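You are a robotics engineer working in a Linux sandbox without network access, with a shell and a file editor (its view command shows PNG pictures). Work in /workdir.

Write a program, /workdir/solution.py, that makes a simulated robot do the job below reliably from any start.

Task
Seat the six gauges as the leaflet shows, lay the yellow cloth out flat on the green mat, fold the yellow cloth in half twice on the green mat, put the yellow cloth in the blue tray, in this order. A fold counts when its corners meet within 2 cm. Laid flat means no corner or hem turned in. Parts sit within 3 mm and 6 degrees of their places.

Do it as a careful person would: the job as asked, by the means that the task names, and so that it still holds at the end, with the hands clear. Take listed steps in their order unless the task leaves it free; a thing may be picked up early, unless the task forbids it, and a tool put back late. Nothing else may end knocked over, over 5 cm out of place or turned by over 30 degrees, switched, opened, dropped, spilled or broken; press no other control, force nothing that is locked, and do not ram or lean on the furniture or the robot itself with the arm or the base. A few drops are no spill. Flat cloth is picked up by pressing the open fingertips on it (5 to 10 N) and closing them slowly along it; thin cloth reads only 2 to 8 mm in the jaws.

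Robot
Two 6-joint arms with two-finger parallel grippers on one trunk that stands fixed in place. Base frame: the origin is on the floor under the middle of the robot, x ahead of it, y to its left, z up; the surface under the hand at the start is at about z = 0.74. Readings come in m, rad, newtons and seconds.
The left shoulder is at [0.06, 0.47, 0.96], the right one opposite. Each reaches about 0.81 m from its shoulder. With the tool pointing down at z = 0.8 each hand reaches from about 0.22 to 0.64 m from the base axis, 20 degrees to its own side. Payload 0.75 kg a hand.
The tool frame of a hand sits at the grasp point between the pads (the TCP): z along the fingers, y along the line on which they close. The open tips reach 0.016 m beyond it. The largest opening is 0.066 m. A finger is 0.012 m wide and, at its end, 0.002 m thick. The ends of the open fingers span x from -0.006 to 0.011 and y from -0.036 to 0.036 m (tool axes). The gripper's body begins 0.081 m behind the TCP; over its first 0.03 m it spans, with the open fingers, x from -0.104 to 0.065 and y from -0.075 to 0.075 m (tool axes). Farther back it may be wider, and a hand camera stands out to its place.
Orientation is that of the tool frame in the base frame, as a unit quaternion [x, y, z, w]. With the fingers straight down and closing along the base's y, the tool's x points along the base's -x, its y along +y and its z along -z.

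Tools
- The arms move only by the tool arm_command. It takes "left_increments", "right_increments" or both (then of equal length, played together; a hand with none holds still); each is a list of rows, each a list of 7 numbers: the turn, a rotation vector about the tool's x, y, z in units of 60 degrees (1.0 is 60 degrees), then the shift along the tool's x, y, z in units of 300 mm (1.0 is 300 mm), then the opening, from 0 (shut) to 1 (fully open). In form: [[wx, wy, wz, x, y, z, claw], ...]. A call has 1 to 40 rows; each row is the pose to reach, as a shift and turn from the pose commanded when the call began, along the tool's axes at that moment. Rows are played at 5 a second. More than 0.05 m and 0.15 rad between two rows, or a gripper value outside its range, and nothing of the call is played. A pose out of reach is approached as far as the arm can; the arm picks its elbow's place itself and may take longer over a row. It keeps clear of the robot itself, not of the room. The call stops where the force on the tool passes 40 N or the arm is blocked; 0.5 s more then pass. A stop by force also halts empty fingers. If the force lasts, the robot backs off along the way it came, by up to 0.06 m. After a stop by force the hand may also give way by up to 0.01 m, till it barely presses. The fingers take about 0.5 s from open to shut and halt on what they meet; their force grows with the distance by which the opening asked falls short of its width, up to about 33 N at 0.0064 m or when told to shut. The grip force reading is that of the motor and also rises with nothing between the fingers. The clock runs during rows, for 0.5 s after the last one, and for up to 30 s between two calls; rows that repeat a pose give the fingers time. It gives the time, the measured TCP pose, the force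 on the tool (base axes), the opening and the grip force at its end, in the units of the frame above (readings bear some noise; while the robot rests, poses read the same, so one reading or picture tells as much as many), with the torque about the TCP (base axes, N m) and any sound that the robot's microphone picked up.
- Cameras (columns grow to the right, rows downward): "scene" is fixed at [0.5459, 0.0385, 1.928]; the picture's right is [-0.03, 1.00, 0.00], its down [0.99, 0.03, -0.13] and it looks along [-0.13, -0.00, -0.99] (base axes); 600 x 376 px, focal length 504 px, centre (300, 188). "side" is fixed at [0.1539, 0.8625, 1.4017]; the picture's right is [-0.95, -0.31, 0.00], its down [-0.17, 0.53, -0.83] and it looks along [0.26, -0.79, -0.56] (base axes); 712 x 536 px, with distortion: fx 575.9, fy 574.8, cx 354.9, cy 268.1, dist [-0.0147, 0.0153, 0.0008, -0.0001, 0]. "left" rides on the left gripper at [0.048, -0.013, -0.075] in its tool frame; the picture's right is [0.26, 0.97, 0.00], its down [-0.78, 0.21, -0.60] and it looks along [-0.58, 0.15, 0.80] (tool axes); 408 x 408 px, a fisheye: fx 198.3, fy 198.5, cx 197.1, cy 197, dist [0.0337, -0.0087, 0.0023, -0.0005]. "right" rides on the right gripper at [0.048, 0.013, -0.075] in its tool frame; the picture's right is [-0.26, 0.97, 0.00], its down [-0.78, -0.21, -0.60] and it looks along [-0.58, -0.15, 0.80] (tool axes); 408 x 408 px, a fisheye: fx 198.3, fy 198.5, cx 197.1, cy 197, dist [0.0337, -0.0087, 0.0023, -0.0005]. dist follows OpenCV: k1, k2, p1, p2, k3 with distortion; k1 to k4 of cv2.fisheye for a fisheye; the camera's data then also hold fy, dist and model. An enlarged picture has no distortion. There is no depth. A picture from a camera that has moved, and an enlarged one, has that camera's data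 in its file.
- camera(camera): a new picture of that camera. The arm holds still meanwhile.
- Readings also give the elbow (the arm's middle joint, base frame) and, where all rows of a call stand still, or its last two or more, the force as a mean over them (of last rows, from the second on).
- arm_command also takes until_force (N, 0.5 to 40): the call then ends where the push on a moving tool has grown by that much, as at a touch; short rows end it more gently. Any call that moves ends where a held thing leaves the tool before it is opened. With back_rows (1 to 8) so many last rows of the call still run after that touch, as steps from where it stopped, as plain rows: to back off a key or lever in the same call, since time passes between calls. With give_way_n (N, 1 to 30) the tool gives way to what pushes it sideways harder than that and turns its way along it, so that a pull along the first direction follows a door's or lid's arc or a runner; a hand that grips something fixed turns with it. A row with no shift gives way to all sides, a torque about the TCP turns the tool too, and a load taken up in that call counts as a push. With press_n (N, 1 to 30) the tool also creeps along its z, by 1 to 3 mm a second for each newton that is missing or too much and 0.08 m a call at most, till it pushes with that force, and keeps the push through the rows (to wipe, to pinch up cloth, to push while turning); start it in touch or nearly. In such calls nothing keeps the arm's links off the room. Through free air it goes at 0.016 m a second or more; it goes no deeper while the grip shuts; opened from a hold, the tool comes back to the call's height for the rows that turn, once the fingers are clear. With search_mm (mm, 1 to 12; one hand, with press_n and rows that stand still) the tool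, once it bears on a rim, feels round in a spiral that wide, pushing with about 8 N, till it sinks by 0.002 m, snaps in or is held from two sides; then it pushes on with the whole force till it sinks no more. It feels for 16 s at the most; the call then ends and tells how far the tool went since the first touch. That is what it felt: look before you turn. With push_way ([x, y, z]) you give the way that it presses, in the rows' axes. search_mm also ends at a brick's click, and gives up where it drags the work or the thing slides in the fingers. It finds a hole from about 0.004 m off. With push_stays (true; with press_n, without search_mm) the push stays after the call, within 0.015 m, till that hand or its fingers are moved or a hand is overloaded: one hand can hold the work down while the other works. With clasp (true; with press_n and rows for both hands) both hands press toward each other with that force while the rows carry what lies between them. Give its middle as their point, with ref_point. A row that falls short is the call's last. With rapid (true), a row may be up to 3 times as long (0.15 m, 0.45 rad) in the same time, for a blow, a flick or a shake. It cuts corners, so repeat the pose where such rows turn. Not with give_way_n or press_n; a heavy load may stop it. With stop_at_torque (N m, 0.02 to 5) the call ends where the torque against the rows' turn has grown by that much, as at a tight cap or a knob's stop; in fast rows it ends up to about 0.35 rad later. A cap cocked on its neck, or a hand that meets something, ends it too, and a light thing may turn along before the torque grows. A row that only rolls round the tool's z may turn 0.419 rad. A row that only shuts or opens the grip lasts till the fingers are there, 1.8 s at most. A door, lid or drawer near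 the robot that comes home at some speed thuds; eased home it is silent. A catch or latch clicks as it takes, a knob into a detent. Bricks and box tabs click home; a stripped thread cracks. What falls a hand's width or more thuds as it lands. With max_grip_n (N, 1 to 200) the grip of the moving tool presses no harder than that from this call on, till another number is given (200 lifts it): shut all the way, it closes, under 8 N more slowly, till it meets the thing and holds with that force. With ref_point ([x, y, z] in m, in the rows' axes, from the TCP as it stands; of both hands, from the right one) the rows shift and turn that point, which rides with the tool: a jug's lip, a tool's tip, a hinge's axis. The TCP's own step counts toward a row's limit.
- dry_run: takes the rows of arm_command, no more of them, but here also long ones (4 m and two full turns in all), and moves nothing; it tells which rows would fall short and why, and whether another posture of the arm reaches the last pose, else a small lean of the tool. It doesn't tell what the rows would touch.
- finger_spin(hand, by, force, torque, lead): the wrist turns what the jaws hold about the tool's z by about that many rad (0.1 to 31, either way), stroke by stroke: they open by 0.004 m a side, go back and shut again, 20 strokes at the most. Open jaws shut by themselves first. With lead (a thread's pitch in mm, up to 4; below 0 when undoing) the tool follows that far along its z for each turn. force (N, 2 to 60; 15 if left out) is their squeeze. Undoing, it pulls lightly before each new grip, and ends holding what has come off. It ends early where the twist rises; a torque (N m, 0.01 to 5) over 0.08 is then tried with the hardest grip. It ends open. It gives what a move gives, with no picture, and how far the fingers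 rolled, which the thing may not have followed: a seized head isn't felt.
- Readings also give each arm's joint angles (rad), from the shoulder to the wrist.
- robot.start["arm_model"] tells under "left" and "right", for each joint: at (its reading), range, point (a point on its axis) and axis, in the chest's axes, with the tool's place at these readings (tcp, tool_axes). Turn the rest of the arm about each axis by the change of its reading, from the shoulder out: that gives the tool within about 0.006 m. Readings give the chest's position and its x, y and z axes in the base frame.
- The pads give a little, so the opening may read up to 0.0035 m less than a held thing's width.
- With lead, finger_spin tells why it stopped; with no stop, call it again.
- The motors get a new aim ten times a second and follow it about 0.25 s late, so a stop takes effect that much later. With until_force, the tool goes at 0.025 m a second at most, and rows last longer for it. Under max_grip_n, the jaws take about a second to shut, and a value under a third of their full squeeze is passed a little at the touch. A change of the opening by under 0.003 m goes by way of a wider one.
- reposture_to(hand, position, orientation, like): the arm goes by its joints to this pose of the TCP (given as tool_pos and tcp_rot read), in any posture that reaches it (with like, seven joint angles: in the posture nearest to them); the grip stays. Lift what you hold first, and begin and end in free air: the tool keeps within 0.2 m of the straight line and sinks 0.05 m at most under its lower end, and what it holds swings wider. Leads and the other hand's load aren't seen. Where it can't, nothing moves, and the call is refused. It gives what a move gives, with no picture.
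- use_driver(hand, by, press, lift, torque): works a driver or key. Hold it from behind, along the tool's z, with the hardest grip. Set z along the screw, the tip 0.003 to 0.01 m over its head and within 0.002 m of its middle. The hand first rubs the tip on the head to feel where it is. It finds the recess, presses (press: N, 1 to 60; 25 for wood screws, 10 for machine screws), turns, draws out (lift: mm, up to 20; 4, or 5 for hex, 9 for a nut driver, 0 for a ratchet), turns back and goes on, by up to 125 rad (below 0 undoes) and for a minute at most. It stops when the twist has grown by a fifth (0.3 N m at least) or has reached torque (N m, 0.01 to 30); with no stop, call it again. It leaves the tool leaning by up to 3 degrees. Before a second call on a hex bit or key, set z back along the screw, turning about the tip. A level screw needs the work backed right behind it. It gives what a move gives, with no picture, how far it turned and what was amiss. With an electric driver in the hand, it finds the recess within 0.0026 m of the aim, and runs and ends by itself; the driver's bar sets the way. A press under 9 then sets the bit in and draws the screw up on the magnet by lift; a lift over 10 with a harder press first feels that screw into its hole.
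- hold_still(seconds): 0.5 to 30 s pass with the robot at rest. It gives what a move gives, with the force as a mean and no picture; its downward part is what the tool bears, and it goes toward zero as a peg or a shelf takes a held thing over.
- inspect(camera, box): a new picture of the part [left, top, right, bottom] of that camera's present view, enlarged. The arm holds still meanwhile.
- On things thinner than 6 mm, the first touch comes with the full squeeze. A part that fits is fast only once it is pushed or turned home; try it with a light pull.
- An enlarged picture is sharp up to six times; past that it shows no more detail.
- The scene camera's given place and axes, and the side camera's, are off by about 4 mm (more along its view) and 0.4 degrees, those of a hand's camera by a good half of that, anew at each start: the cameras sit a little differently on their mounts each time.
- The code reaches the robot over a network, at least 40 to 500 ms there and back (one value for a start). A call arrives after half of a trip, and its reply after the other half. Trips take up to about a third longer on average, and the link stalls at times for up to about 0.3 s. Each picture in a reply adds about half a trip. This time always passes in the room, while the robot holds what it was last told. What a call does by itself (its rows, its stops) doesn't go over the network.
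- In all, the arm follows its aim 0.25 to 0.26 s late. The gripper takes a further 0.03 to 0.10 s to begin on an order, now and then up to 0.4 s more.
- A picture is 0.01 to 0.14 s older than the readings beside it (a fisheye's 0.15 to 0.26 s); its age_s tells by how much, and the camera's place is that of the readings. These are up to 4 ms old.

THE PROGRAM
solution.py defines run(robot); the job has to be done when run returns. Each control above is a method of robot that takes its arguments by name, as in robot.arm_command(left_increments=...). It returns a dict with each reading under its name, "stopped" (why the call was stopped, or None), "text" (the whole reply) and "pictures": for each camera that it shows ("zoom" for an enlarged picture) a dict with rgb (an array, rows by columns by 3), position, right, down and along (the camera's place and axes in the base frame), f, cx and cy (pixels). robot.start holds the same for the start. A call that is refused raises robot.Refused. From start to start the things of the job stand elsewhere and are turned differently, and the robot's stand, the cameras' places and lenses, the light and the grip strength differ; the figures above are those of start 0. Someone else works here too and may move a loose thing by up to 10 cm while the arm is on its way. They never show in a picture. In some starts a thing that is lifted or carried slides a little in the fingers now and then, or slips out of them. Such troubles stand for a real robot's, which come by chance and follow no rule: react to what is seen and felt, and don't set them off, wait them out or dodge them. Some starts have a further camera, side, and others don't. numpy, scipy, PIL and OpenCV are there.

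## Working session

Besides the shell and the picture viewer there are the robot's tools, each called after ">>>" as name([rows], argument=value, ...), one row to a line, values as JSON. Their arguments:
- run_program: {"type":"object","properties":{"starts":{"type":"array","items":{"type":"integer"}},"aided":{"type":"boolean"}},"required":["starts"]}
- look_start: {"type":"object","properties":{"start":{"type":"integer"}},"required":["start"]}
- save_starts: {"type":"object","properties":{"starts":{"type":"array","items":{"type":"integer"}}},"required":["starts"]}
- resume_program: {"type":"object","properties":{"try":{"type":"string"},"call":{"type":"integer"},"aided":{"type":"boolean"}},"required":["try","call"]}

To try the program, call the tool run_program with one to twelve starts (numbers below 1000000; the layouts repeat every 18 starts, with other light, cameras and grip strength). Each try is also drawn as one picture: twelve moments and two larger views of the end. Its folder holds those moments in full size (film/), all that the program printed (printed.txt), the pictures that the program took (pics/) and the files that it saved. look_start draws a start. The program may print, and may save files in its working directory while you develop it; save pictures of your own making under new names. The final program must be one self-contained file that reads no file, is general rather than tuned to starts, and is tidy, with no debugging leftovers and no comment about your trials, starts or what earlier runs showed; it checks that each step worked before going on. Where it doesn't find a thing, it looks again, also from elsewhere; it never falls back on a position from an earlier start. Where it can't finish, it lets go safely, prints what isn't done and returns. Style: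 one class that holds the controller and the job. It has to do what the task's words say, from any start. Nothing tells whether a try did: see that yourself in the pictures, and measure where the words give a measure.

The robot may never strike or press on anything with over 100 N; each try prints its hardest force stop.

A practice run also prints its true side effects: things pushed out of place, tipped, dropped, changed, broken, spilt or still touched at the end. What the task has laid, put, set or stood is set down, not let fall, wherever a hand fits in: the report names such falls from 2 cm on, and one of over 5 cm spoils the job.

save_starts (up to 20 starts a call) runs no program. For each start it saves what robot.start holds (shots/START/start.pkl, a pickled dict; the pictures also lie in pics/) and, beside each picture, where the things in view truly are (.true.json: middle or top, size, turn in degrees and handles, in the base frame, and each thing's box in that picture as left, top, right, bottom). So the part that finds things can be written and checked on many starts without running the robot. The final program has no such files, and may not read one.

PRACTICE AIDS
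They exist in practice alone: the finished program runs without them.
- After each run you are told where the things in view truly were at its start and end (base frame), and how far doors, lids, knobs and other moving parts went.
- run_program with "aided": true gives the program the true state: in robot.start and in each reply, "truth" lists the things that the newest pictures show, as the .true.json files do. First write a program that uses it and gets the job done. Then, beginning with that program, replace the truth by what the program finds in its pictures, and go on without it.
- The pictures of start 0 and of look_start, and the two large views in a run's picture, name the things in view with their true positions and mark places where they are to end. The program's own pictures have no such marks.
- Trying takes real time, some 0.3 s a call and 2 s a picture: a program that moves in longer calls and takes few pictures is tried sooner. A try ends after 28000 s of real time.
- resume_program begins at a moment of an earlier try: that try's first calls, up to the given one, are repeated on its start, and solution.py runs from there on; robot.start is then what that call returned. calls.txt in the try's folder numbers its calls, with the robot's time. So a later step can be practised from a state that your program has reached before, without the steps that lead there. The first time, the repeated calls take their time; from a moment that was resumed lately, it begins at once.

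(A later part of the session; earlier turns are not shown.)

```bash
cd /workdir && ls && cat lg.sh && cat src/p5_cloth.py
```

```text
__pycache__
build.py
cl.py
col.py
cv.py
dev.py
exp
fit.py
fit2.py
fit3.py
fitc.py
gl.sh
go.sh
gs.py
kin.py
lg.sh
lib.py
loc.py
loc2.py
pics
ps.sh
runs
sheet.py
shots
solution.py
src
start0
tmp
zs.py
#!/bin/bash
# lg.sh [start] : log of newest run
cd /workdir; d=$(ls -d runs/*_start${1:-*} | tail -1); cut -c1-${W:-200} $d/log.txt | tr -s ' '
#BEGIN CONSTANTS
CLOTH_SIDE = 0.30
PINCH_OPENING = 0.05
HELD_CLOTH = 0.0009
HANG_Z = 1.07
WIDEST_HOLD = 0.26
DRAG_CURVE = ((0.04, 1, 0), (0.3, 0.88, 0.1), (0.55, 0.72, 0.25), (0.76, 0.48, 0.45), (0.9, 0.24, 0.65), (0.98, 0.08, 0.85), (1, 0, 1))
TRAY_TOP = 0.77
TRAY_SIDE = 0.208
CORNER_WEIGHTS = [1.23, -0.45, -0.52, 0.09, -0.1, -0.94, -0.73, -0.28]
Hold = namedtuple("Hold", "middle yaw span axes")
#END CONSTANTS
    # ---------------------------------------------------------------- seeing the cloth

    def find_tray(self, picture):
        """Finds the blue tray, and lists all that stands around the mat as upright posts."""
        points = self.plane(self.mat + [-0.16, -0.62], (200, 220), TRAY_TOP, 0.002)
        red, yellow, light = self.tints(self.mosaic([picture], points))
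        labels, count = ndimage.label(cv2.morphologyEx(((yellow < -0.25) & (red < -0.15)).astype(np.uint8), cv2.MORPH_OPEN, disc(1)))
        boxes = [cv2.minAreaRect(points[labels == label][:, :2].astype(np.float32)) for label in range(1, count + 1)]
        boxes = [box for box in boxes if np.abs(np.array(box[1]) - TRAY_SIDE).max() < 0.025]
        if not boxes:
            raise Trouble("the blue tray is not in view")
        self.tray = np.array(boxes[0][0]), wrap(boxes[0][2], 90)
        rim = [self.tray[0] + TRAY_SIDE * (way(angle) / 2 + slide * way(angle + 90))
               for angle in self.tray[1] + np.arange(0, 360, 90) for slide in np.linspace(-0.5, 0.5, 20)]
        self.around = np.vstack([self.posts(), [(*point, 0.003, TRAY_TOP) for point in rim]])
        self.log("tray", *self.tray, boxes[0][1])  #dbg

    def cloth_mask(self, image, points):
        red, yellow, light = self.tints(image)
        sure = (yellow > 0.6) & (red > 0.05) & (red < 0.45) & (light > 3.3)
        likely = sure | (self.on_mat(points, 0.006) & (red > -0.1) & (yellow > 0.2))
        sure = largest_blob(cv2.morphologyEx(sure.astype(np.uint8), cv2.MORPH_OPEN, disc(2)))
        labels = ndimage.label(cv2.morphologyEx(likely.astype(np.uint8), cv2.MORPH_OPEN, disc(1)))[0]
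        return ndimage.binary_fill_holes(np.isin(labels, labels[sure]) & (labels > 0))

    def look_at_cloth(self):
        """The cloth from above, with both hands out of the way."""
        self.park(*HANDS)
        frame = self.take("scene")
        with contextlib.suppress(Trouble):
            self.find_tray(frame)
        points = self.plane(MAP_ORIGIN, np.array(MAP_SHAPE) // 3, MAT_Z, 3 * MAP_STEP)
        near = np.abs(points[..., :2] - self.mat - [-0.02, -0.15]) < [0.235, 0.5]
        mask = self.cloth_mask(self.mosaic([frame], points) * near.all(-1, keepdims=True), points)
        if mask.sum() * (3 * MAP_STEP) ** 2 < 0.004:
            raise Trouble("the yellow cloth is not in view")
        low, high = points[mask][:, :2].min(0) - 0.03, points[mask][:, :2].max(0) + 0.03
        points = self.plane(low, ((high - low) / MAP_STEP).astype(int), MAT_Z + 0.002)
        image = self.mosaic([frame] + self.take_tiles(low + 0.02, high - 0.02), points)
        cloth = {"image": image, "origin": low, "mask": self.cloth_mask(image, points)}
        cloth["outline"] = low + MAP_STEP * self.smooth_outline(cloth["mask"])
        cloth["middle"] = points[cloth["mask"]][:, :2].mean(0)
        cloth["area"] = cloth["mask"].sum() * MAP_STEP ** 2
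        self.dump("cloth", cloth=cloth, truth=self.truth("yellow cloth"), mat=self.mat)  #dbg
        return cloth

    @staticmethod
    def smooth_outline(mask):
        """A mask's outline in cells, anticlockwise and evenly spaced."""
        outline = ndimage.gaussian_filter1d(outline_of(mask), 1.0, axis=0, mode="wrap")
        if (outline[:, 0] * np.roll(outline[:, 1], -1) - outline[:, 1] * np.roll(outline[:, 0], -1)).sum() < 0:
            outline = outline[::-1]
        outline = np.vstack([outline, outline[:1]])
        run = np.r_[0, np.cumsum(length(np.diff(outline, axis=0)))]
        return np.stack([np.interp(np.arange(0, run[-1] - 0.5), run, column) for column in outline.T], 1)

    def find_tips(self, cloth):
        """The points of the cloth's outline, each with the odds that it is one of the cloth's own corners."""
        outline = self.smooth_outline(cloth["mask"])
        red, _, light = self.tints(cloth["image"], 1.0)
        inside = cv2.erode(cloth["mask"].astype(np.uint8), disc(6)) > 0
        stripes = np.clip(red - np.median(red[cloth["mask"]]) - 0.03, 0, 0.05) / 0.05
        creases = length(np.stack(np.gradient(blur(light, 1.0)), -1))

        def bend(reach):
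            ahead, behind = np.roll(outline, -reach, 0) - outline, outline - np.roll(outline, reach, 0)
            return np.degrees(np.arctan2(behind[:, 0] * ahead[:, 1] - behind[:, 1] * ahead[:, 0], (ahead * behind).sum(1)))

        bends = {reach: bend(reach) for reach in (5, 12, 25, 45)}
        peak = bends[5] + bends[12] + bends[25]
        cells = np.moveaxis(np.indices(inside.shape), 0, -1)
        tips = []
        for index in np.flatnonzero((peak == ndimage.maximum_filter1d(peak, 41, mode="wrap")) & (peak > 70)):
            tip = outline[index]
            sides = [outline[(index + sign * np.arange(4, 41)) % len(outline)] - tip for sign in (1, -1)]
            ways = [unit(side[20] - side[0]) for side in sides]
            inward = heading(ways[0]) + (heading(ways[1]) - heading(ways[0])) % 360 / 2
            along = (cells - tip) @ np.array([way(inward - 45), way(inward + 45)]).T
            cell = inside & (along.max(-1) < 58) & (along.min(-1) > -10)
            near = cell & (along.max(-1) < 40)
            crooked = sum(np.std(side @ [-straight[1], straight[0]]) for side, straight in zip(sides, ways))
            features = [min(bends[5][index], 75) / 30, abs(bends[12][index] - 88) / 30, max(0, 85 - bends[25][index]) / 30,
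                        max(0, bends[25][index] - 95) / 30, np.log(crooked + 0.5),
                        np.sqrt(stripes[cell].mean()) * 5 if cell.any() else 1,
                        np.log(creases[near].mean() * 100 + 0.3) if near.any() else 1, 1.0]
            tips.append({"at": cloth["origin"] + MAP_STEP * tip, "index": index, "inward": inward, "sharp": bends[25][index] > 60,
                         "features": features,  #dbg
                         "odds": 1 / (1 + np.exp(-np.dot(features, CORNER_WEIGHTS)))})
        return tips

    @staticmethod
    def corners_of(cloth, yaw):
        """Where the straight sides of an oblong cloth meet, seen along about this heading:
        near left, near right, far right, far left."""
        outline = cloth["outline"]
        yaw += wrap(cv2.minAreaRect((outline / MAP_STEP).astype(np.float32))[2] - yaw, 90)
        ends = [np.argmax(outline @ way(yaw + angle)) for angle in (45, 135, 225, 315, 45)]
        lines = []
        for first, last in zip(ends, ends[1:]):
            side = np.roll(outline, -first, 0)[:max(4, (last - first) % len(outline))]
            side = side[len(side) // 10:len(side) - len(side) // 10]
            dx, dy, x, y = cv2.fitLine(side.astype(np.float32), cv2.DIST_L1, 0, 1e-4, 1e-3).ravel()
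            lines.append(np.cross([x, y, 1], [x + dx, y + dy, 1]))
        corners = np.cross(lines, np.roll(lines, -1, 0))
        return corners[:, :2] / (corners[:, 2:] + 1e-9)

    def glance(self, hand, middle, reach=0.12):
        """The points around a middle at which a hand's camera shows cloth lying on the bench."""
        points = self.plane(np.asarray(middle)[:2] - reach, (int(2 * reach / MAP_STEP),) * 2, MAT_Z + 0.002)
        image = self.mosaic([self.locate(hand)], points)
        mask = self.cloth_mask(image, points)
        self.trace_mask("g" + hand[0], image, mask)  #dbg
        return points[mask][:, :2]

    # ---------------------------------------------------------------- handling the cloth

    def plan_pinch(self, hand, point, across):
        """The best way to pinch at a point, closing along one of the headings across: cost and pose."""
        bearing, plans = self.bearing(hand, point), []
        for yaw in bearing + np.arange(-100, 101, 5):
            skew = min(abs(wrap(yaw + 90 - wanted, 180)) + extra for wanted, extra in across)
            plans.append((skew + 0.03 * abs(yaw - bearing), yaw))
        best = np.inf, None
        for cost, yaw in sorted(plans):
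            for pitch in range(14, 45, 3):
                total = cost + 0.3 * pitch + max(0, pitch - 35)
                if total >= best[0]:
                    break
                pose = self.tips_to(at(point, self.ground(point)), tool_axes(yaw, pitch), claw=PINCH_OPENING / MAX_OPENING)
                distance, bend = self.stretch(hand, pose["to"], pose["axes"])
                if (0.26 < distance < 0.565 and 0.4 < bend < 2
                        and self.clearance(pose["to"], pose["axes"], PINCH_OPENING, self.around) > 0.006):
                    best = total, pose
        return best

    def plan_scoop(self, hem, out, yaw, pitch, opening=0.042, tilt=8, lead=0.006):
        """A pinch for several layers: the outer finger starts on the mat beside their hem and sweeps them up."""
        out = at(way(out), 0)
        axes = turn(np.cross(UP, out) * np.radians(tilt)) @ tool_axes(yaw, pitch)
        half = axes[:, 1] * np.sign(axes[:, 1] @ out) * opening / 2
        return self.tips_to(at(hem, MAT_Z) + lead * out - half, axes, claw=opening / MAX_OPENING, sweep=half * [-1, -1, 1])

    def pinch(self, poses):
        """Presses the open fingertips of one or both hands on the cloth, closes them and lifts it a little."""
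        def each(waypoint):
            return {hand: waypoint(pose) for hand, pose in poses.items()}

        self.move(**each(lambda pose: [dict(pose, to=at(pose["to"], 0.9)), {"by": UP * (pose["to"][2] - 0.865)}]))
        for hand in poses:
            self.locate(hand)
            self.trim(hand)
        self.move(pace=0.012, **each(lambda pose: {"to": pose["to"] + UP * 0.005}))
        push = {"press_n": 6.5, "push_way": unit(sum(-UP @ pose["axes"] for pose in poses.values())).tolist()}
        self.move(rest=0, options=push, **each(lambda pose: {"rows": 5}))
        self.trace_tips("pre", poses)  #dbg
        with contextlib.suppress(Trouble):
            self.move(rest=0, **each(lambda pose: {"claw": 0, "by": pose.get("sweep", 0.0), "rows": 6 if "sweep" in pose else 3}))
        with contextlib.suppress(Trouble):
            self.move(rest=0, **each(lambda pose: {"claw": 0}))
        with contextlib.suppress(Trouble):
            self.move(pace=0.012, **each(lambda pose: {"claw": 0, "by": UP * 0.025}))
        for hand in poses:
            self.aim[hand] = self.aim[hand][0] + UP * (self.pose(hand)[0] - self.goal[hand][0]), self.aim[hand][1]
        self.log("PINCH", *[f"{self.opening(h) * 1e3:.1f}mm {self.reading[h + '_finger_force']}N" for h in poses])  #dbg
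        self.trace_tips("pin", poses)  #dbg
        self.check_hold(*poses)

    def check_hold(self, *hands):
        for hand in hands:
            if self.opening(hand) < HELD_CLOTH:
                raise Trouble(f"the {hand} hand does not hold the cloth")

    def within_reach(self, hand, point, axes):
        """A waypoint for the fingertips with these axes, leant outward or inward only as far as reach demands."""
        across = at(way(self.bearing(hand, point) - 90), 0)
        for lean in sorted(range(-30, 91), key=abs):
            pose = self.tips_to(point, turn(across * np.radians(lean)) @ axes)
            distance, bend = self.stretch(hand, pose["to"], pose["axes"])
            if distance < 0.565 and 0.38 < bend < 2.0:
                if point[2] > 0.86 or (self.clearance(pose["to"], pose["axes"], 0.03, self.around) > 0.005 and (
                        pose["to"] + self.gripper_shape(0.0) @ pose["axes"].T)[:, 2].min() > min(0.755, point[2] - 0.01)):
                    return pose
                break
        raise Trouble(f"the {hand} hand cannot reach {np.round(point, 2)}")

    @staticmethod
    def hold_of(poses, splay=14):
        """How two hands will hold the cloth after these pinches, with their wrists splayed apart."""
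        left, right = (poses[hand]["to"] + poses[hand].get("sweep", 0.0) + poses[hand]["axes"] @ TIPS for hand in HANDS)
        yaw = wrap(heading(left - right) - 90)
        rolls = {hand: np.clip(wrap(heading(poses[hand]["axes"][:, 1]) - 90 - yaw + 45 * SIDE[hand]), -85, 85) - 45 * SIDE[hand]
                 for hand in HANDS}
        axes = {hand: turn([-np.radians(splay) * SIDE[hand], 0, 0]) @ tool_axes(rolls[hand]) for hand in HANDS}
        return Hold((left + right)[:2] / 2, yaw, length((left - right)[:2]) - 0.002, axes)

    def abreast(self, hold, path):
        """Routes for both hands with the cloth between them; a path lists their middle, height and heading."""
        routes = {hand: [self.within_reach(hand, at(middle + way(yaw + 90) * SIDE[hand] * hold.span / 2, z),
                                           turn(UP * np.radians(yaw)) @ hold.axes[hand]) for middle, z, yaw in path]
                  for hand in HANDS}
        if min(self.hand_gap([(pose["to"], pose["axes"]) for pose in pair]) for pair in zip(*routes.values())) < 0.022:
            raise Trouble("the hands would come too close")
        return routes

    @staticmethod
    def hang_path(hold, middle, yaw, z):
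        """A path that peels the held cloth off the bench and turns it as it comes free."""
        return [(hold.middle + part * (middle - hold.middle), height, hold.yaw + turned * (yaw - hold.yaw))
                for part, height, turned in ((0.05, 0.87, 0.1), (0.2, 0.97, 0.35), (0.55, z, 0.75), (1, z, 1))]

    @staticmethod
    def drag_path(start, end, yaw, drop, low):
        """A path that lays cloth hanging down by drop so that its lowest hem always trails."""
        travel = length(end - start)
        return [(start + unit(end - start) * (ahead * drop + dragged * (travel - drop)), max(low, MAT_Z + height * drop), yaw)
                for ahead, height, dragged in DRAG_CURVE]

    @staticmethod
    def first_feasible(plan, choices):
        """The plan for the first of these choices with which it is within reach."""
        for choice in choices:
            with contextlib.suppress(Trouble):
                return plan(choice)
        raise Trouble("the cloth cannot be laid within reach")

    def let_go(self, *hands):
        """Opens the hands and lifts them off; shutting them then tells whether cloth has come along."""
        for claw in (0.55, 1.0, 1.0):
            self.move(rest=1, **{hand: {"claw": claw} for hand in hands})
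            self.move(pace=0.02, rest=0, **{hand: [{"by": UP * 0.07}, {"claw": 0}] for hand in hands})
            hands = [hand for hand in hands if self.opening(hand) > HELD_CLOTH]
            if not hands:
                return
            self.log("HOOKED", hands)  #dbg
            self.move(pace=0.02, **{hand: {"by": -UP * 0.065} for hand in hands})

    def trail(self, hand):
        """Lets the cloth hang from one hand, then draws it out across the mat toward that hand's side."""
        side, route, now = SIDE[hand], [], self.tips(hand)
        roll = np.clip(wrap(heading(self.goal[hand][1][:, 1]) - 90 - self.bearing(hand, now)), -70, 70)
        path = [at(now, max(now[2], 0.95)), at(now, 1.17)] + [
            at(self.mat + [-0.06, y * side], z) for y, z in ((-0.14, 1.17), (-0.13, 1.08), (-0.03, 0.94), (0.08, 0.81), (0.15 - 0.02 * side, 0.765))]
        for point in path:
            bearing = self.bearing(hand, point)
            route.append(self.first_feasible(lambda back: self.within_reach(hand, point - at(back * way(bearing), 0), tool_axes(bearing + roll)),
                                             np.arange(0, 0.3, 0.01)))
        self.move(rest=3, **{hand: route[:3]})
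        self.move(pace=0.03, **{hand: route[3:]})
        self.let_go(hand)

    def recover_cloth(self):
        """After trouble, lays whatever the hands still hold on the bench, and frees them."""
        holding = [hand for hand in HANDS if self.claw[hand] == 0 and self.opening(hand) > HELD_CLOTH]
        if not holding or max(self.tips(hand)[2] for hand in holding) < 0.8:
            self.let_go(*[hand for hand in HANDS if self.tips(hand)[2] < 0.8] or HANDS)
            return
        other = HANDS[holding[-1] == "left"]
        self.move(**{other: {"claw": 1.0}})
        self.move(**{other: {"by": at(-0.05 * way(self.bearing(other, self.tips(other))), 0.04)}})
        self.park(other)
        self.trail(holding[-1])

    # ---------------------------------------------------------------- laying the cloth flat

    def find_grips(self, cloth):
        """Places on the cloth's outline to take hold of: its points, and its straight stretches."""
        tips, outline = self.find_tips(cloth), cloth["outline"]
        grips = list(tips)
        for index in range(0, len(outline) - 10, 25):
            ahead, behind = outline[(index + 15) % len(outline)] - outline[index], outline[index] - outline[index - 15]
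            if abs(wrap(heading(ahead) - heading(behind))) < 30 and all(abs(wrap(index - tip["index"], len(outline))) > 20 for tip in tips):
                grips.append({"at": outline[index], "index": index, "inward": heading(ahead + behind) + 90, "sharp": False, "odds": 0.0})
        for grip in grips:
            grip["worth"] = grip["odds"] + 0.2 * grip["sharp"] - 0.5 * sum(length(grip["at"] - place) < 0.02 for place in self.tried)
        return grips

    def plan_grip(self, hand, grip, toward):
        """The pinch for a grip; at a point of the outline it closes across the hem that runs toward a place."""
        if not grip["sharp"]:
            return self.plan_pinch(hand, grip["at"] + 0.01 * way(grip["inward"]), [(grip["inward"], 0)])
        hem, across = sorted(grip["inward"] + np.array([45, -45]), key=lambda yaw: abs(wrap(yaw - heading(toward - grip["at"]))))
        return self.plan_pinch(hand, grip["at"] + 0.013 * way(hem) + 0.01 * way(across), [(across, 0), (grip["inward"], 10), (hem, 15)])

    def plan_spread(self, hold, span, outward):
        """Paths to hang the cloth from both hands and to lay it on the mat, moving outward or toward the robot."""
        def plan(far):
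            far, near = (np.array([self.mat[0] + x, np.clip(0, self.mat[1] - 0.03, self.mat[1])])
                         for x in (far, max(-0.205, far - 0.33) if outward else -0.165))
            start, end = (near, far) if outward else (far, near)
            paths = self.hang_path(hold, start, 0, HANG_Z), self.drag_path(start, end, 0, 0.29 if outward else 0.275, 0.752)
            self.abreast(hold._replace(span=span), paths[0][-1:] + paths[1])
            self.abreast(hold, paths[0])
            return paths

        return self.first_feasible(plan, np.arange(0.16, 0.06, -0.015))

    def choose_pair(self, cloth, grips):
        """The best two grips for opening the cloth further with both hands: their pinches, or None."""
        pairs = []
        for left, right in itertools.permutations(grips, 2):
            span, yaw = length(left["at"] - right["at"]), wrap(heading(left["at"] - right["at"]) - 90)
            if 0.14 < span < 0.325 and abs(yaw) < 100 and max(left["odds"], right["odds"]) > 0:
                detour = abs(wrap(left["index"] - right["index"], len(cloth["outline"]))) * MAP_STEP / span - 1
                worth = left["worth"] + right["worth"] + max(left["odds"], right["odds"]) / 2 + 2 * min(1.0, span / CLOTH_SIDE)
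                pairs.append((worth - min(1.5, 8 * detour) - abs(yaw) / 300 - left["at"][0] - right["at"][0], left, right))
        best = -np.inf, None, None
        for worth, left, right in sorted(pairs, key=lambda pair: -pair[0])[:40]:
            if worth < best[0]:
                break
            (cost, pose), (other_cost, other) = self.plan_grip("left", left, right["at"]), self.plan_grip("right", right, left["at"])
            worth -= (cost + other_cost) / 150
            if worth > best[0] and self.hand_gap([(one["to"], one["axes"]) for one in (pose, other)]) > 0.025:
                with contextlib.suppress(Trouble):
                    self.plan_spread(self.hold_of({"left": pose, "right": other}), WIDEST_HOLD, True)
                    best = worth, {"left": pose, "right": other}, (left, right)
        return best[1:]

    def tauten(self, hold, place):
        """Parts the hands until the cloth between them is about taut. Returns the new hold."""
        def span():
            left, right = (place + axes @ TIPS for place, axes in map(self.pose, HANDS))
            return length(left - right)

        spans = [span()]
        while hold.span < WIDEST_HOLD - 0.005:
            hold = hold._replace(span=min(WIDEST_HOLD, hold.span + 0.011))
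            self.move(**self.abreast(hold, [place]))
            spans.append(span())
            if len(spans) > 2 and spans[-1] - spans[-2] < 0.006 and hold.span - spans[-1] > 0.01:
                self.log("TAUT", hold.span, np.array(spans[-4:]))  #dbg
                return hold._replace(span=spans[-1] - 0.004)
        self.log("WIDE", hold.span, np.array(spans[-4:]))  #dbg
        return hold

    def spread(self, poses, outward):
        """Hangs the cloth from two pinches and lays it out on the mat."""
        hold = self.hold_of(poses)
        hang, lay = self.plan_spread(hold, max(hold.span, WIDEST_HOLD), outward)
        self.log("SPREAD", outward, "span", hold.span, "yaw", hold.yaw, "from", hang[-1][0][0] - self.mat[0], "to", lay[-1][0][0] - self.mat[0])  #dbg
        self.pinch(poses)
        self.move(pace=0.03, rest=4, **self.abreast(hold, hang))
        self.check_hold(*HANDS)
        hold = self.tauten(hold, hang[-1])
        self.check_hold(*HANDS)
        self.move(pace=0.022, **self.abreast(hold, lay))
        self.let_go(*HANDS)

    def fetch(self, cloth, grips):
        """Draws the cloth out across the mat with one hand."""
        plans = [(*self.plan_grip(hand, grip, cloth["middle"]), hand, grip) for grip in grips for hand in HANDS
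                 if abs(grip["at"][1] - 0.47 * SIDE[hand]) < 0.65]
        plans = [plan for plan in plans if plan[1]]
        if not plans:
            raise Trouble("the yellow cloth is out of reach")
        _, pose, hand, grip = min(plans, key=lambda plan: plan[0] / 150 - plan[3]["worth"])
        self.log("FETCH", hand, grip["odds"])  #dbg
        self.tried.append(grip["at"])
        self.pinch({hand: pose})
        self.tried.clear()
        self.trail(hand)

    def measure(self, cloth, yaw):
        """An oblong cloth's corners, its sides (near, right, far, left), and how far its outline falls short
        of each corner."""
        corners = self.corners_of(cloth, yaw)
        short = length(cloth["outline"][:, None] - corners).min(0)
        return corners, length(np.roll(corners, -1, 0) - corners), short

    def lies_flat(self, cloth):
        """Whether the cloth lies on the mat at its full size, with no corner or hem turned in."""
        corners, sides, short = self.measure(cloth, 0)
        self.log("FLAT?", cloth["area"] / 0.09, sides * 1e3, short * 1e3)  #dbg
        return (cloth["area"] > 0.945 * CLOTH_SIDE ** 2 and np.abs(sides - CLOTH_SIDE).max() < 0.016 and short.max() < 0.012
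                and self.on_mat(corners, -0.003).all() and abs(wrap(heading(corners[0] - corners[1]) - 90)) < 20)

    def lay_flat(self):
        """Opens the cloth move by move. Laying it outward leaves two free corners nearest to the robot;
        laying it back by those leaves it flat. Returns the view of it."""
        outward = True
        for _ in range(30):
            try:
                cloth = self.look_at_cloth()
                self.trace_cloth(f"n{self.robot._n}", cloth)  #dbg
                if self.lies_flat(cloth):
                    return cloth
                grips = self.find_grips(cloth)
                poses, pair = self.choose_pair(cloth, grips)
                if poses is None:
                    outward = True
                    self.fetch(cloth, grips)
                    continue
                hold = self.hold_of(poses)
                outward = not (outward and hold.span > 0.245 and abs(hold.yaw) < 30 and min(grip["odds"] for grip in pair) > 0.4)
                self.log("PAIR", *[grip["odds"] for grip in pair]); self.trace_pair(pair)  #dbg
                self.tried += [grip["at"] for grip in pair]
                self.spread(poses, outward)
                self.tried.clear()
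            except Trouble as trouble:
                print("Trying again:", trouble)
                self.log("TROUBLE", trouble)  #dbg
                outward = True
                self.recover_cloth()
        raise Trouble("the cloth could not be laid flat")
```

```bash
cd /workdir && cat src/p6_fold.py src/dbg.py src/init.txt exp/common.py exp/e24.py; ls -d tries/* runs/* 2>/dev/null | tail -15
```

```text
#BEGIN CONSTANTS
FOLD_YAW = 45
#END CONSTANTS
    # ---------------------------------------------------------------- folding

    def fold(self, poses, hem, yaw, width, beyond, low):
        """Hangs the cloth from one hem, lays its lower half on the mat and brings the held hem down on the other."""
        hold = self.hold_of(poses, 36)
        hang = self.abreast(hold, self.hang_path(hold, hem - 0.06 * way(yaw), yaw, 1.04))
        lay = self.abreast(hold, [(hem + far * way(yaw), z, yaw) for far, z in ((-0.04, 1.0), (0.05, 0.975), (0.13, 0.92), (0.14, 0.87), (0.10, 0.85))])
        self.pinch(poses)
        self.move(pace=0.03, rest=4, **hang)
        self.check_hold(*HANDS)
        self.trace_side("hang", at(hem, 0.9))  #dbg
        self.move(pace=0.02, **lay)
        self.trace_side("top", at(hem + 0.08 * way(yaw), 0.8))  #dbg
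        for path in [(0.03, 0.79)], [(0.005, low + 0.012), (0, low)]:
            corners = []
            for hand in HANDS:
                points = self.glance(hand, hem + 0.03 * way(yaw) + way(yaw + 90) * SIDE[hand] * width / 2)
                corners.append(points[np.argmax(points @ way(yaw + 135 * SIDE[hand]))])
            self.log("HEM", (np.mean(corners, 0) - hem) @ np.array([way(yaw), way(yaw + 90)]).T, wrap(heading(corners[0] - corners[1]) - 90 - yaw), length(corners[0] - corners[1]))  #dbg
            hem, yaw = np.mean(corners, 0), wrap(heading(corners[0] - corners[1]) - 90)
            self.move(pace=0.015, **self.abreast(hold, [(hem + (beyond + far) * way(yaw), z, yaw) for far, z in path]))
        self.trace_tips("end", HANDS)  #dbg
        self.let_go(*HANDS)

    def half_line(self, cloth, near, far, inward):
        """The point of a side hem that halves it: at the middle stripe if that shows, else between its corners."""
        along, middle = unit(far - near), (near + far) / 2
        slides, depths = np.arange(-0.025, 0.0251, MAP_STEP), np.arange(-0.02, 0.045, MAP_STEP)
        points = middle + slides[:, None, None] * along + depths[:, None] * inward
        cells = np.moveaxis((points - cloth["origin"]) / MAP_STEP, -1, 0)
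        inside = ndimage.map_coordinates(cloth["mask"].astype(np.float32), cells, order=1)
        red = ndimage.map_coordinates(self.tints(cloth["image"])[0], cells, order=1)[:, (inside > 0.9).all(0)][:, 4:].mean(1)
        slide = slides[red.argmax()] if red.max() > np.median(red) + 0.025 else 0.0
        self.log("half", slide, red.max() - np.median(red))  #dbg
        return middle + slide * along + (depths[-1] - inside.sum(1).mean() * MAP_STEP) * inward

    def fold_once(self, cloth):
        """Lifts the cloth by its half line, so that it hangs double, and draws it down onto the mat at a slant."""
        corners, poses = self.corners_of(cloth, 0), {}
        across = unit(corners[0] + corners[3] - corners[1] - corners[2])
        for hand, near, far in zip(HANDS, corners[:2], corners[:1:-1]):
            point = self.half_line(cloth, near, far, -SIDE[hand] * across) - 0.011 * SIDE[hand] * across
            poses[hand] = dict(self.plan_pinch(hand, point, [(heading(across) - 90, 0)])[1], claw=0.055 / MAX_OPENING)
        hold = self.hold_of(poses)
        crease = self.mat + [-0.01, 0] - 0.06 * way(FOLD_YAW)
        path = [(crease + far * way(FOLD_YAW), z, FOLD_YAW * part) for far, z, part in
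                ((0.17, 0.89, 0.7), (0.15, 0.86, 0.8), (0.08, 0.835, 1), (0.035, 0.79, 1), (0, 0.754, 1))]
        hang, lay = self.abreast(hold, [(hold.middle, 0.895, hold.yaw), path[0]]), self.abreast(hold, path[1:])
        self.pinch(poses)
        self.move(pace=0.025, rest=4, **hang)
        self.check_hold(*HANDS)
        self.trace_side("hang", at(crease + 0.1, 0.85))  #dbg
        self.move(pace=0.02, **lay)
        self.let_go(*HANDS)

    def fold_again(self, cloth):
        corners = self.corners_of(cloth, FOLD_YAW - 90)
        along = heading(corners[0] - corners[1])
        poses = {hand: self.plan_scoop(corner - 0.014 * SIDE[hand] * way(along), along + 90, along + 90 + 90 * SIDE[hand], 36)
                 for hand, corner in zip(HANDS, corners)}
        self.log("gap", self.hand_gap([(poses[h]["to"], poses[h]["axes"]) for h in HANDS]))  #dbg
        hem = np.array([self.mat[0] - 0.12, np.clip(-0.06, self.mat[1] - 0.1, self.mat[1] + 0.1)])
        self.fold(poses, hem, 0, CLOTH_SIDE / 2, 0.018, 0.757)

    # debugging aids (not in the final build)
    def log(self, *a):
        if not hasattr(self, "_f"):
            import time; self._f = open("log.txt", "w"); self._t = time.time(); self._np = 0; self._calls = []
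        import time
        fmt = lambda v: np.array2string(np.asarray(v, float), precision=4 if np.abs(v).max() < 1.5 else 1, suppress_small=True, max_line_width=300).replace("\n", "") if isinstance(v, np.ndarray) and v.size else (f"{v:.4g}" if isinstance(v, (float, np.floating)) else str(v))
        self._f.write(f"[c{self.robot._n} t{self.reading['time_s']:.0f} w{time.time() - self._t:.0f}] " + " ".join(" ".join(fmt(v).split()) for v in a) + "\n"); self._f.flush()

    def trace_call(self, rows, options):
        r = self.reading
        import pickle
        with open("calls.pkl", "ab") as f:
            for h in rows: pickle.dump(dict(h=h, aim=self.inverse(h, *self.aim[h], self.read_joints(h), true=False), q=self.read_joints(h), J=self.forward(h, self.read_joints(h))[2], F=r[h + "_ft_force"], T=r[h + "_torque"], opt=options, stopped=r["stopped"]), f)
        extra = [l for l in r["text"].split("\n") if not l.startswith(("time_s", "left_", "right_", "chest", "left joints", "right joints", "stops so far"))]
        self.log("  mv", len(next(iter(rows.values()))), *[f"{h[0]}:{np.round(self.pose(h)[0], 3).tolist()} e{np.round((self.pose(h)[0] - self.goal[h][0]) * 1e3, 1).tolist()} F{np.round(r[h + '_ft_force']).astype(int).tolist()} w{self.opening(h) * 1e3:.1f} g{r[h + '_finger_force']}".replace(", ", ",") for h in rows], *([options] if options else []), *extra)

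    def trace_picture(self, camera, picture):
        pass

    def dump(self, name, **data):
        import pickle
        self.log("dump", name)
        pickle.dump(data, open(f"d_{self.robot._n:04d}_{name}.pkl", "wb"))

    def save_state(self, name):
        import pickle
        pickle.dump({k: v for k, v in self.__dict__.items() if k not in ("robot", "_f", "_t", "_np", "_calls")}, open(f"state_{name}.pkl", "wb"))
        self.log("STATE", name)

    def truth(self, name):
        for t in self.robot._last.get("truth", []):
            if t["name"] == name: return t


    def before_pinch(self, hand, pose):
        t = self.truth("yellow cloth")
        if t:
            p = pose["to"] + pose["axes"] @ TIPS; k = np.array(t["own_corners"]); c = k[length(k - p).argmin()]
            self.log("corner-from-pinch", hand, (c - p) * 1e3)

    pics = False

    def shot(self, name, rgb):
        cv2.imwrite(f"z_{self.robot._n:04d}_{name}.jpg", rgb[..., ::-1])

    def trace_mask(self, name, image, mask):
        if self.pics:
            v = image.copy(); cv2.drawContours(v, cv2.findContours(mask.astype(np.uint8), 0, 1)[0], -1, (255, 0, 255)); self.shot(name, v)

    def trace_tips(self, name, hands, r=0.05):
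        for h in hands if self.pics else ():
            p, A = self.pose(h)
            self.shot(name + h[0], self.take(h, p + (TIPS + r * np.array(list(itertools.product([-1, 1], [-1.2, 1.2], [0])))) @ A.T)["rgb"])

    def trace_side(self, name, c, r=0.2):
        if not self.pics: return
        if "side" not in self.frames:
            try: self.frames["side"] = self.wrap_picture(self.robot.camera(camera="side")["pictures"]["side"], "side")
            except Exception: self.frames["side"] = None
        if self.frames["side"] is None: return
        px = self.project(self.frames["side"], np.asarray(c) + r * np.array(list(itertools.product([-.8, .8], [-1, 1], [-.7, .7]))))
        self.shot(name, self.enlarge("side", np.clip(px.min(0), 0, [690, 510]), np.clip(px.max(0), 20, [712, 536]))["rgb"])

    def trace_cloth(self, name, cloth):
        t = self.truth("yellow cloth"); rect = cv2.minAreaRect((cloth["outline"] * 1e3).astype(np.float32))
        self.log("CLOTH", name, "area", cloth["area"] / 0.09, "rect", np.sort(rect[1]), round(wrap(rect[2], 90)), "mid", cloth["middle"] - self.mat)
        if t:
            k = np.array(t["own_corners"])
            self.log("  TRUE", t["lies_open"], t["top_z"], "gaps", np.array([round(length(a - b) * 1e3) for a, b in itertools.combinations(k, 2)]), "z", (k[:, 2] - MAT_Z) * 1e3)
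        self.shot(name, cloth["image"]); self.save_state(name)

    def trace_pair(self, pair):
        t = self.truth("yellow cloth")
        if t: self.log("  true corner dist", *[round(length(np.array(t["own_corners"])[:, :2] - g["at"]).min() * 1e3) for g in pair])
        self.scene_pose = self.mat = self.mat_yaw = self.mat_mask = self.map = self.tiles = None
        self.stand = self.overhead = self.outlines = self.held = None
        self.places, self.seated = {}, []
        self.tray = self.around = None
        self.tried = []

def adopt(robot,path):
    j=restore(robot,path); j.reading=robot.start
    for h in HANDS:
        j.claw[h]=j.opening(h)/MAX_OPENING if j.opening(h)>0.012 else 0
        j.resume(h,False)
    return j
def look(j,name,r=0.17):
    cloth=j.look_at_cloth(); j.trace_cloth(name,cloth); j.trace_side(name+'s',at(cloth['middle'],0.75),r); return cloth
def run(robot):
    j=Job(Spy(robot)); j.log('go'); j.survey(); j.calibrate()
    try: j.seat_gauges()
    except Trouble as e: j.log('GAUGES FAILED',e); j.look_at_gauges()
    j.log('GAUGES DONE',len(j.seated)); j.save_state('seated')
    cloth=j.lay_flat(); j.log('IS FLAT'); j.save_state('flat')
    j.fold_once(cloth)
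    j.trace_cloth('half',j.look_at_cloth())
runs/043_start11
runs/044_start11
runs/045_start11
runs/046_start11
runs/047_start11
runs/048_start54
runs/048_start55
runs/048_start56
runs/048_start57
runs/048_start58
runs/048_start59
runs/048_start62
runs/048_start64
runs/048_start65
runs/048_start66
```

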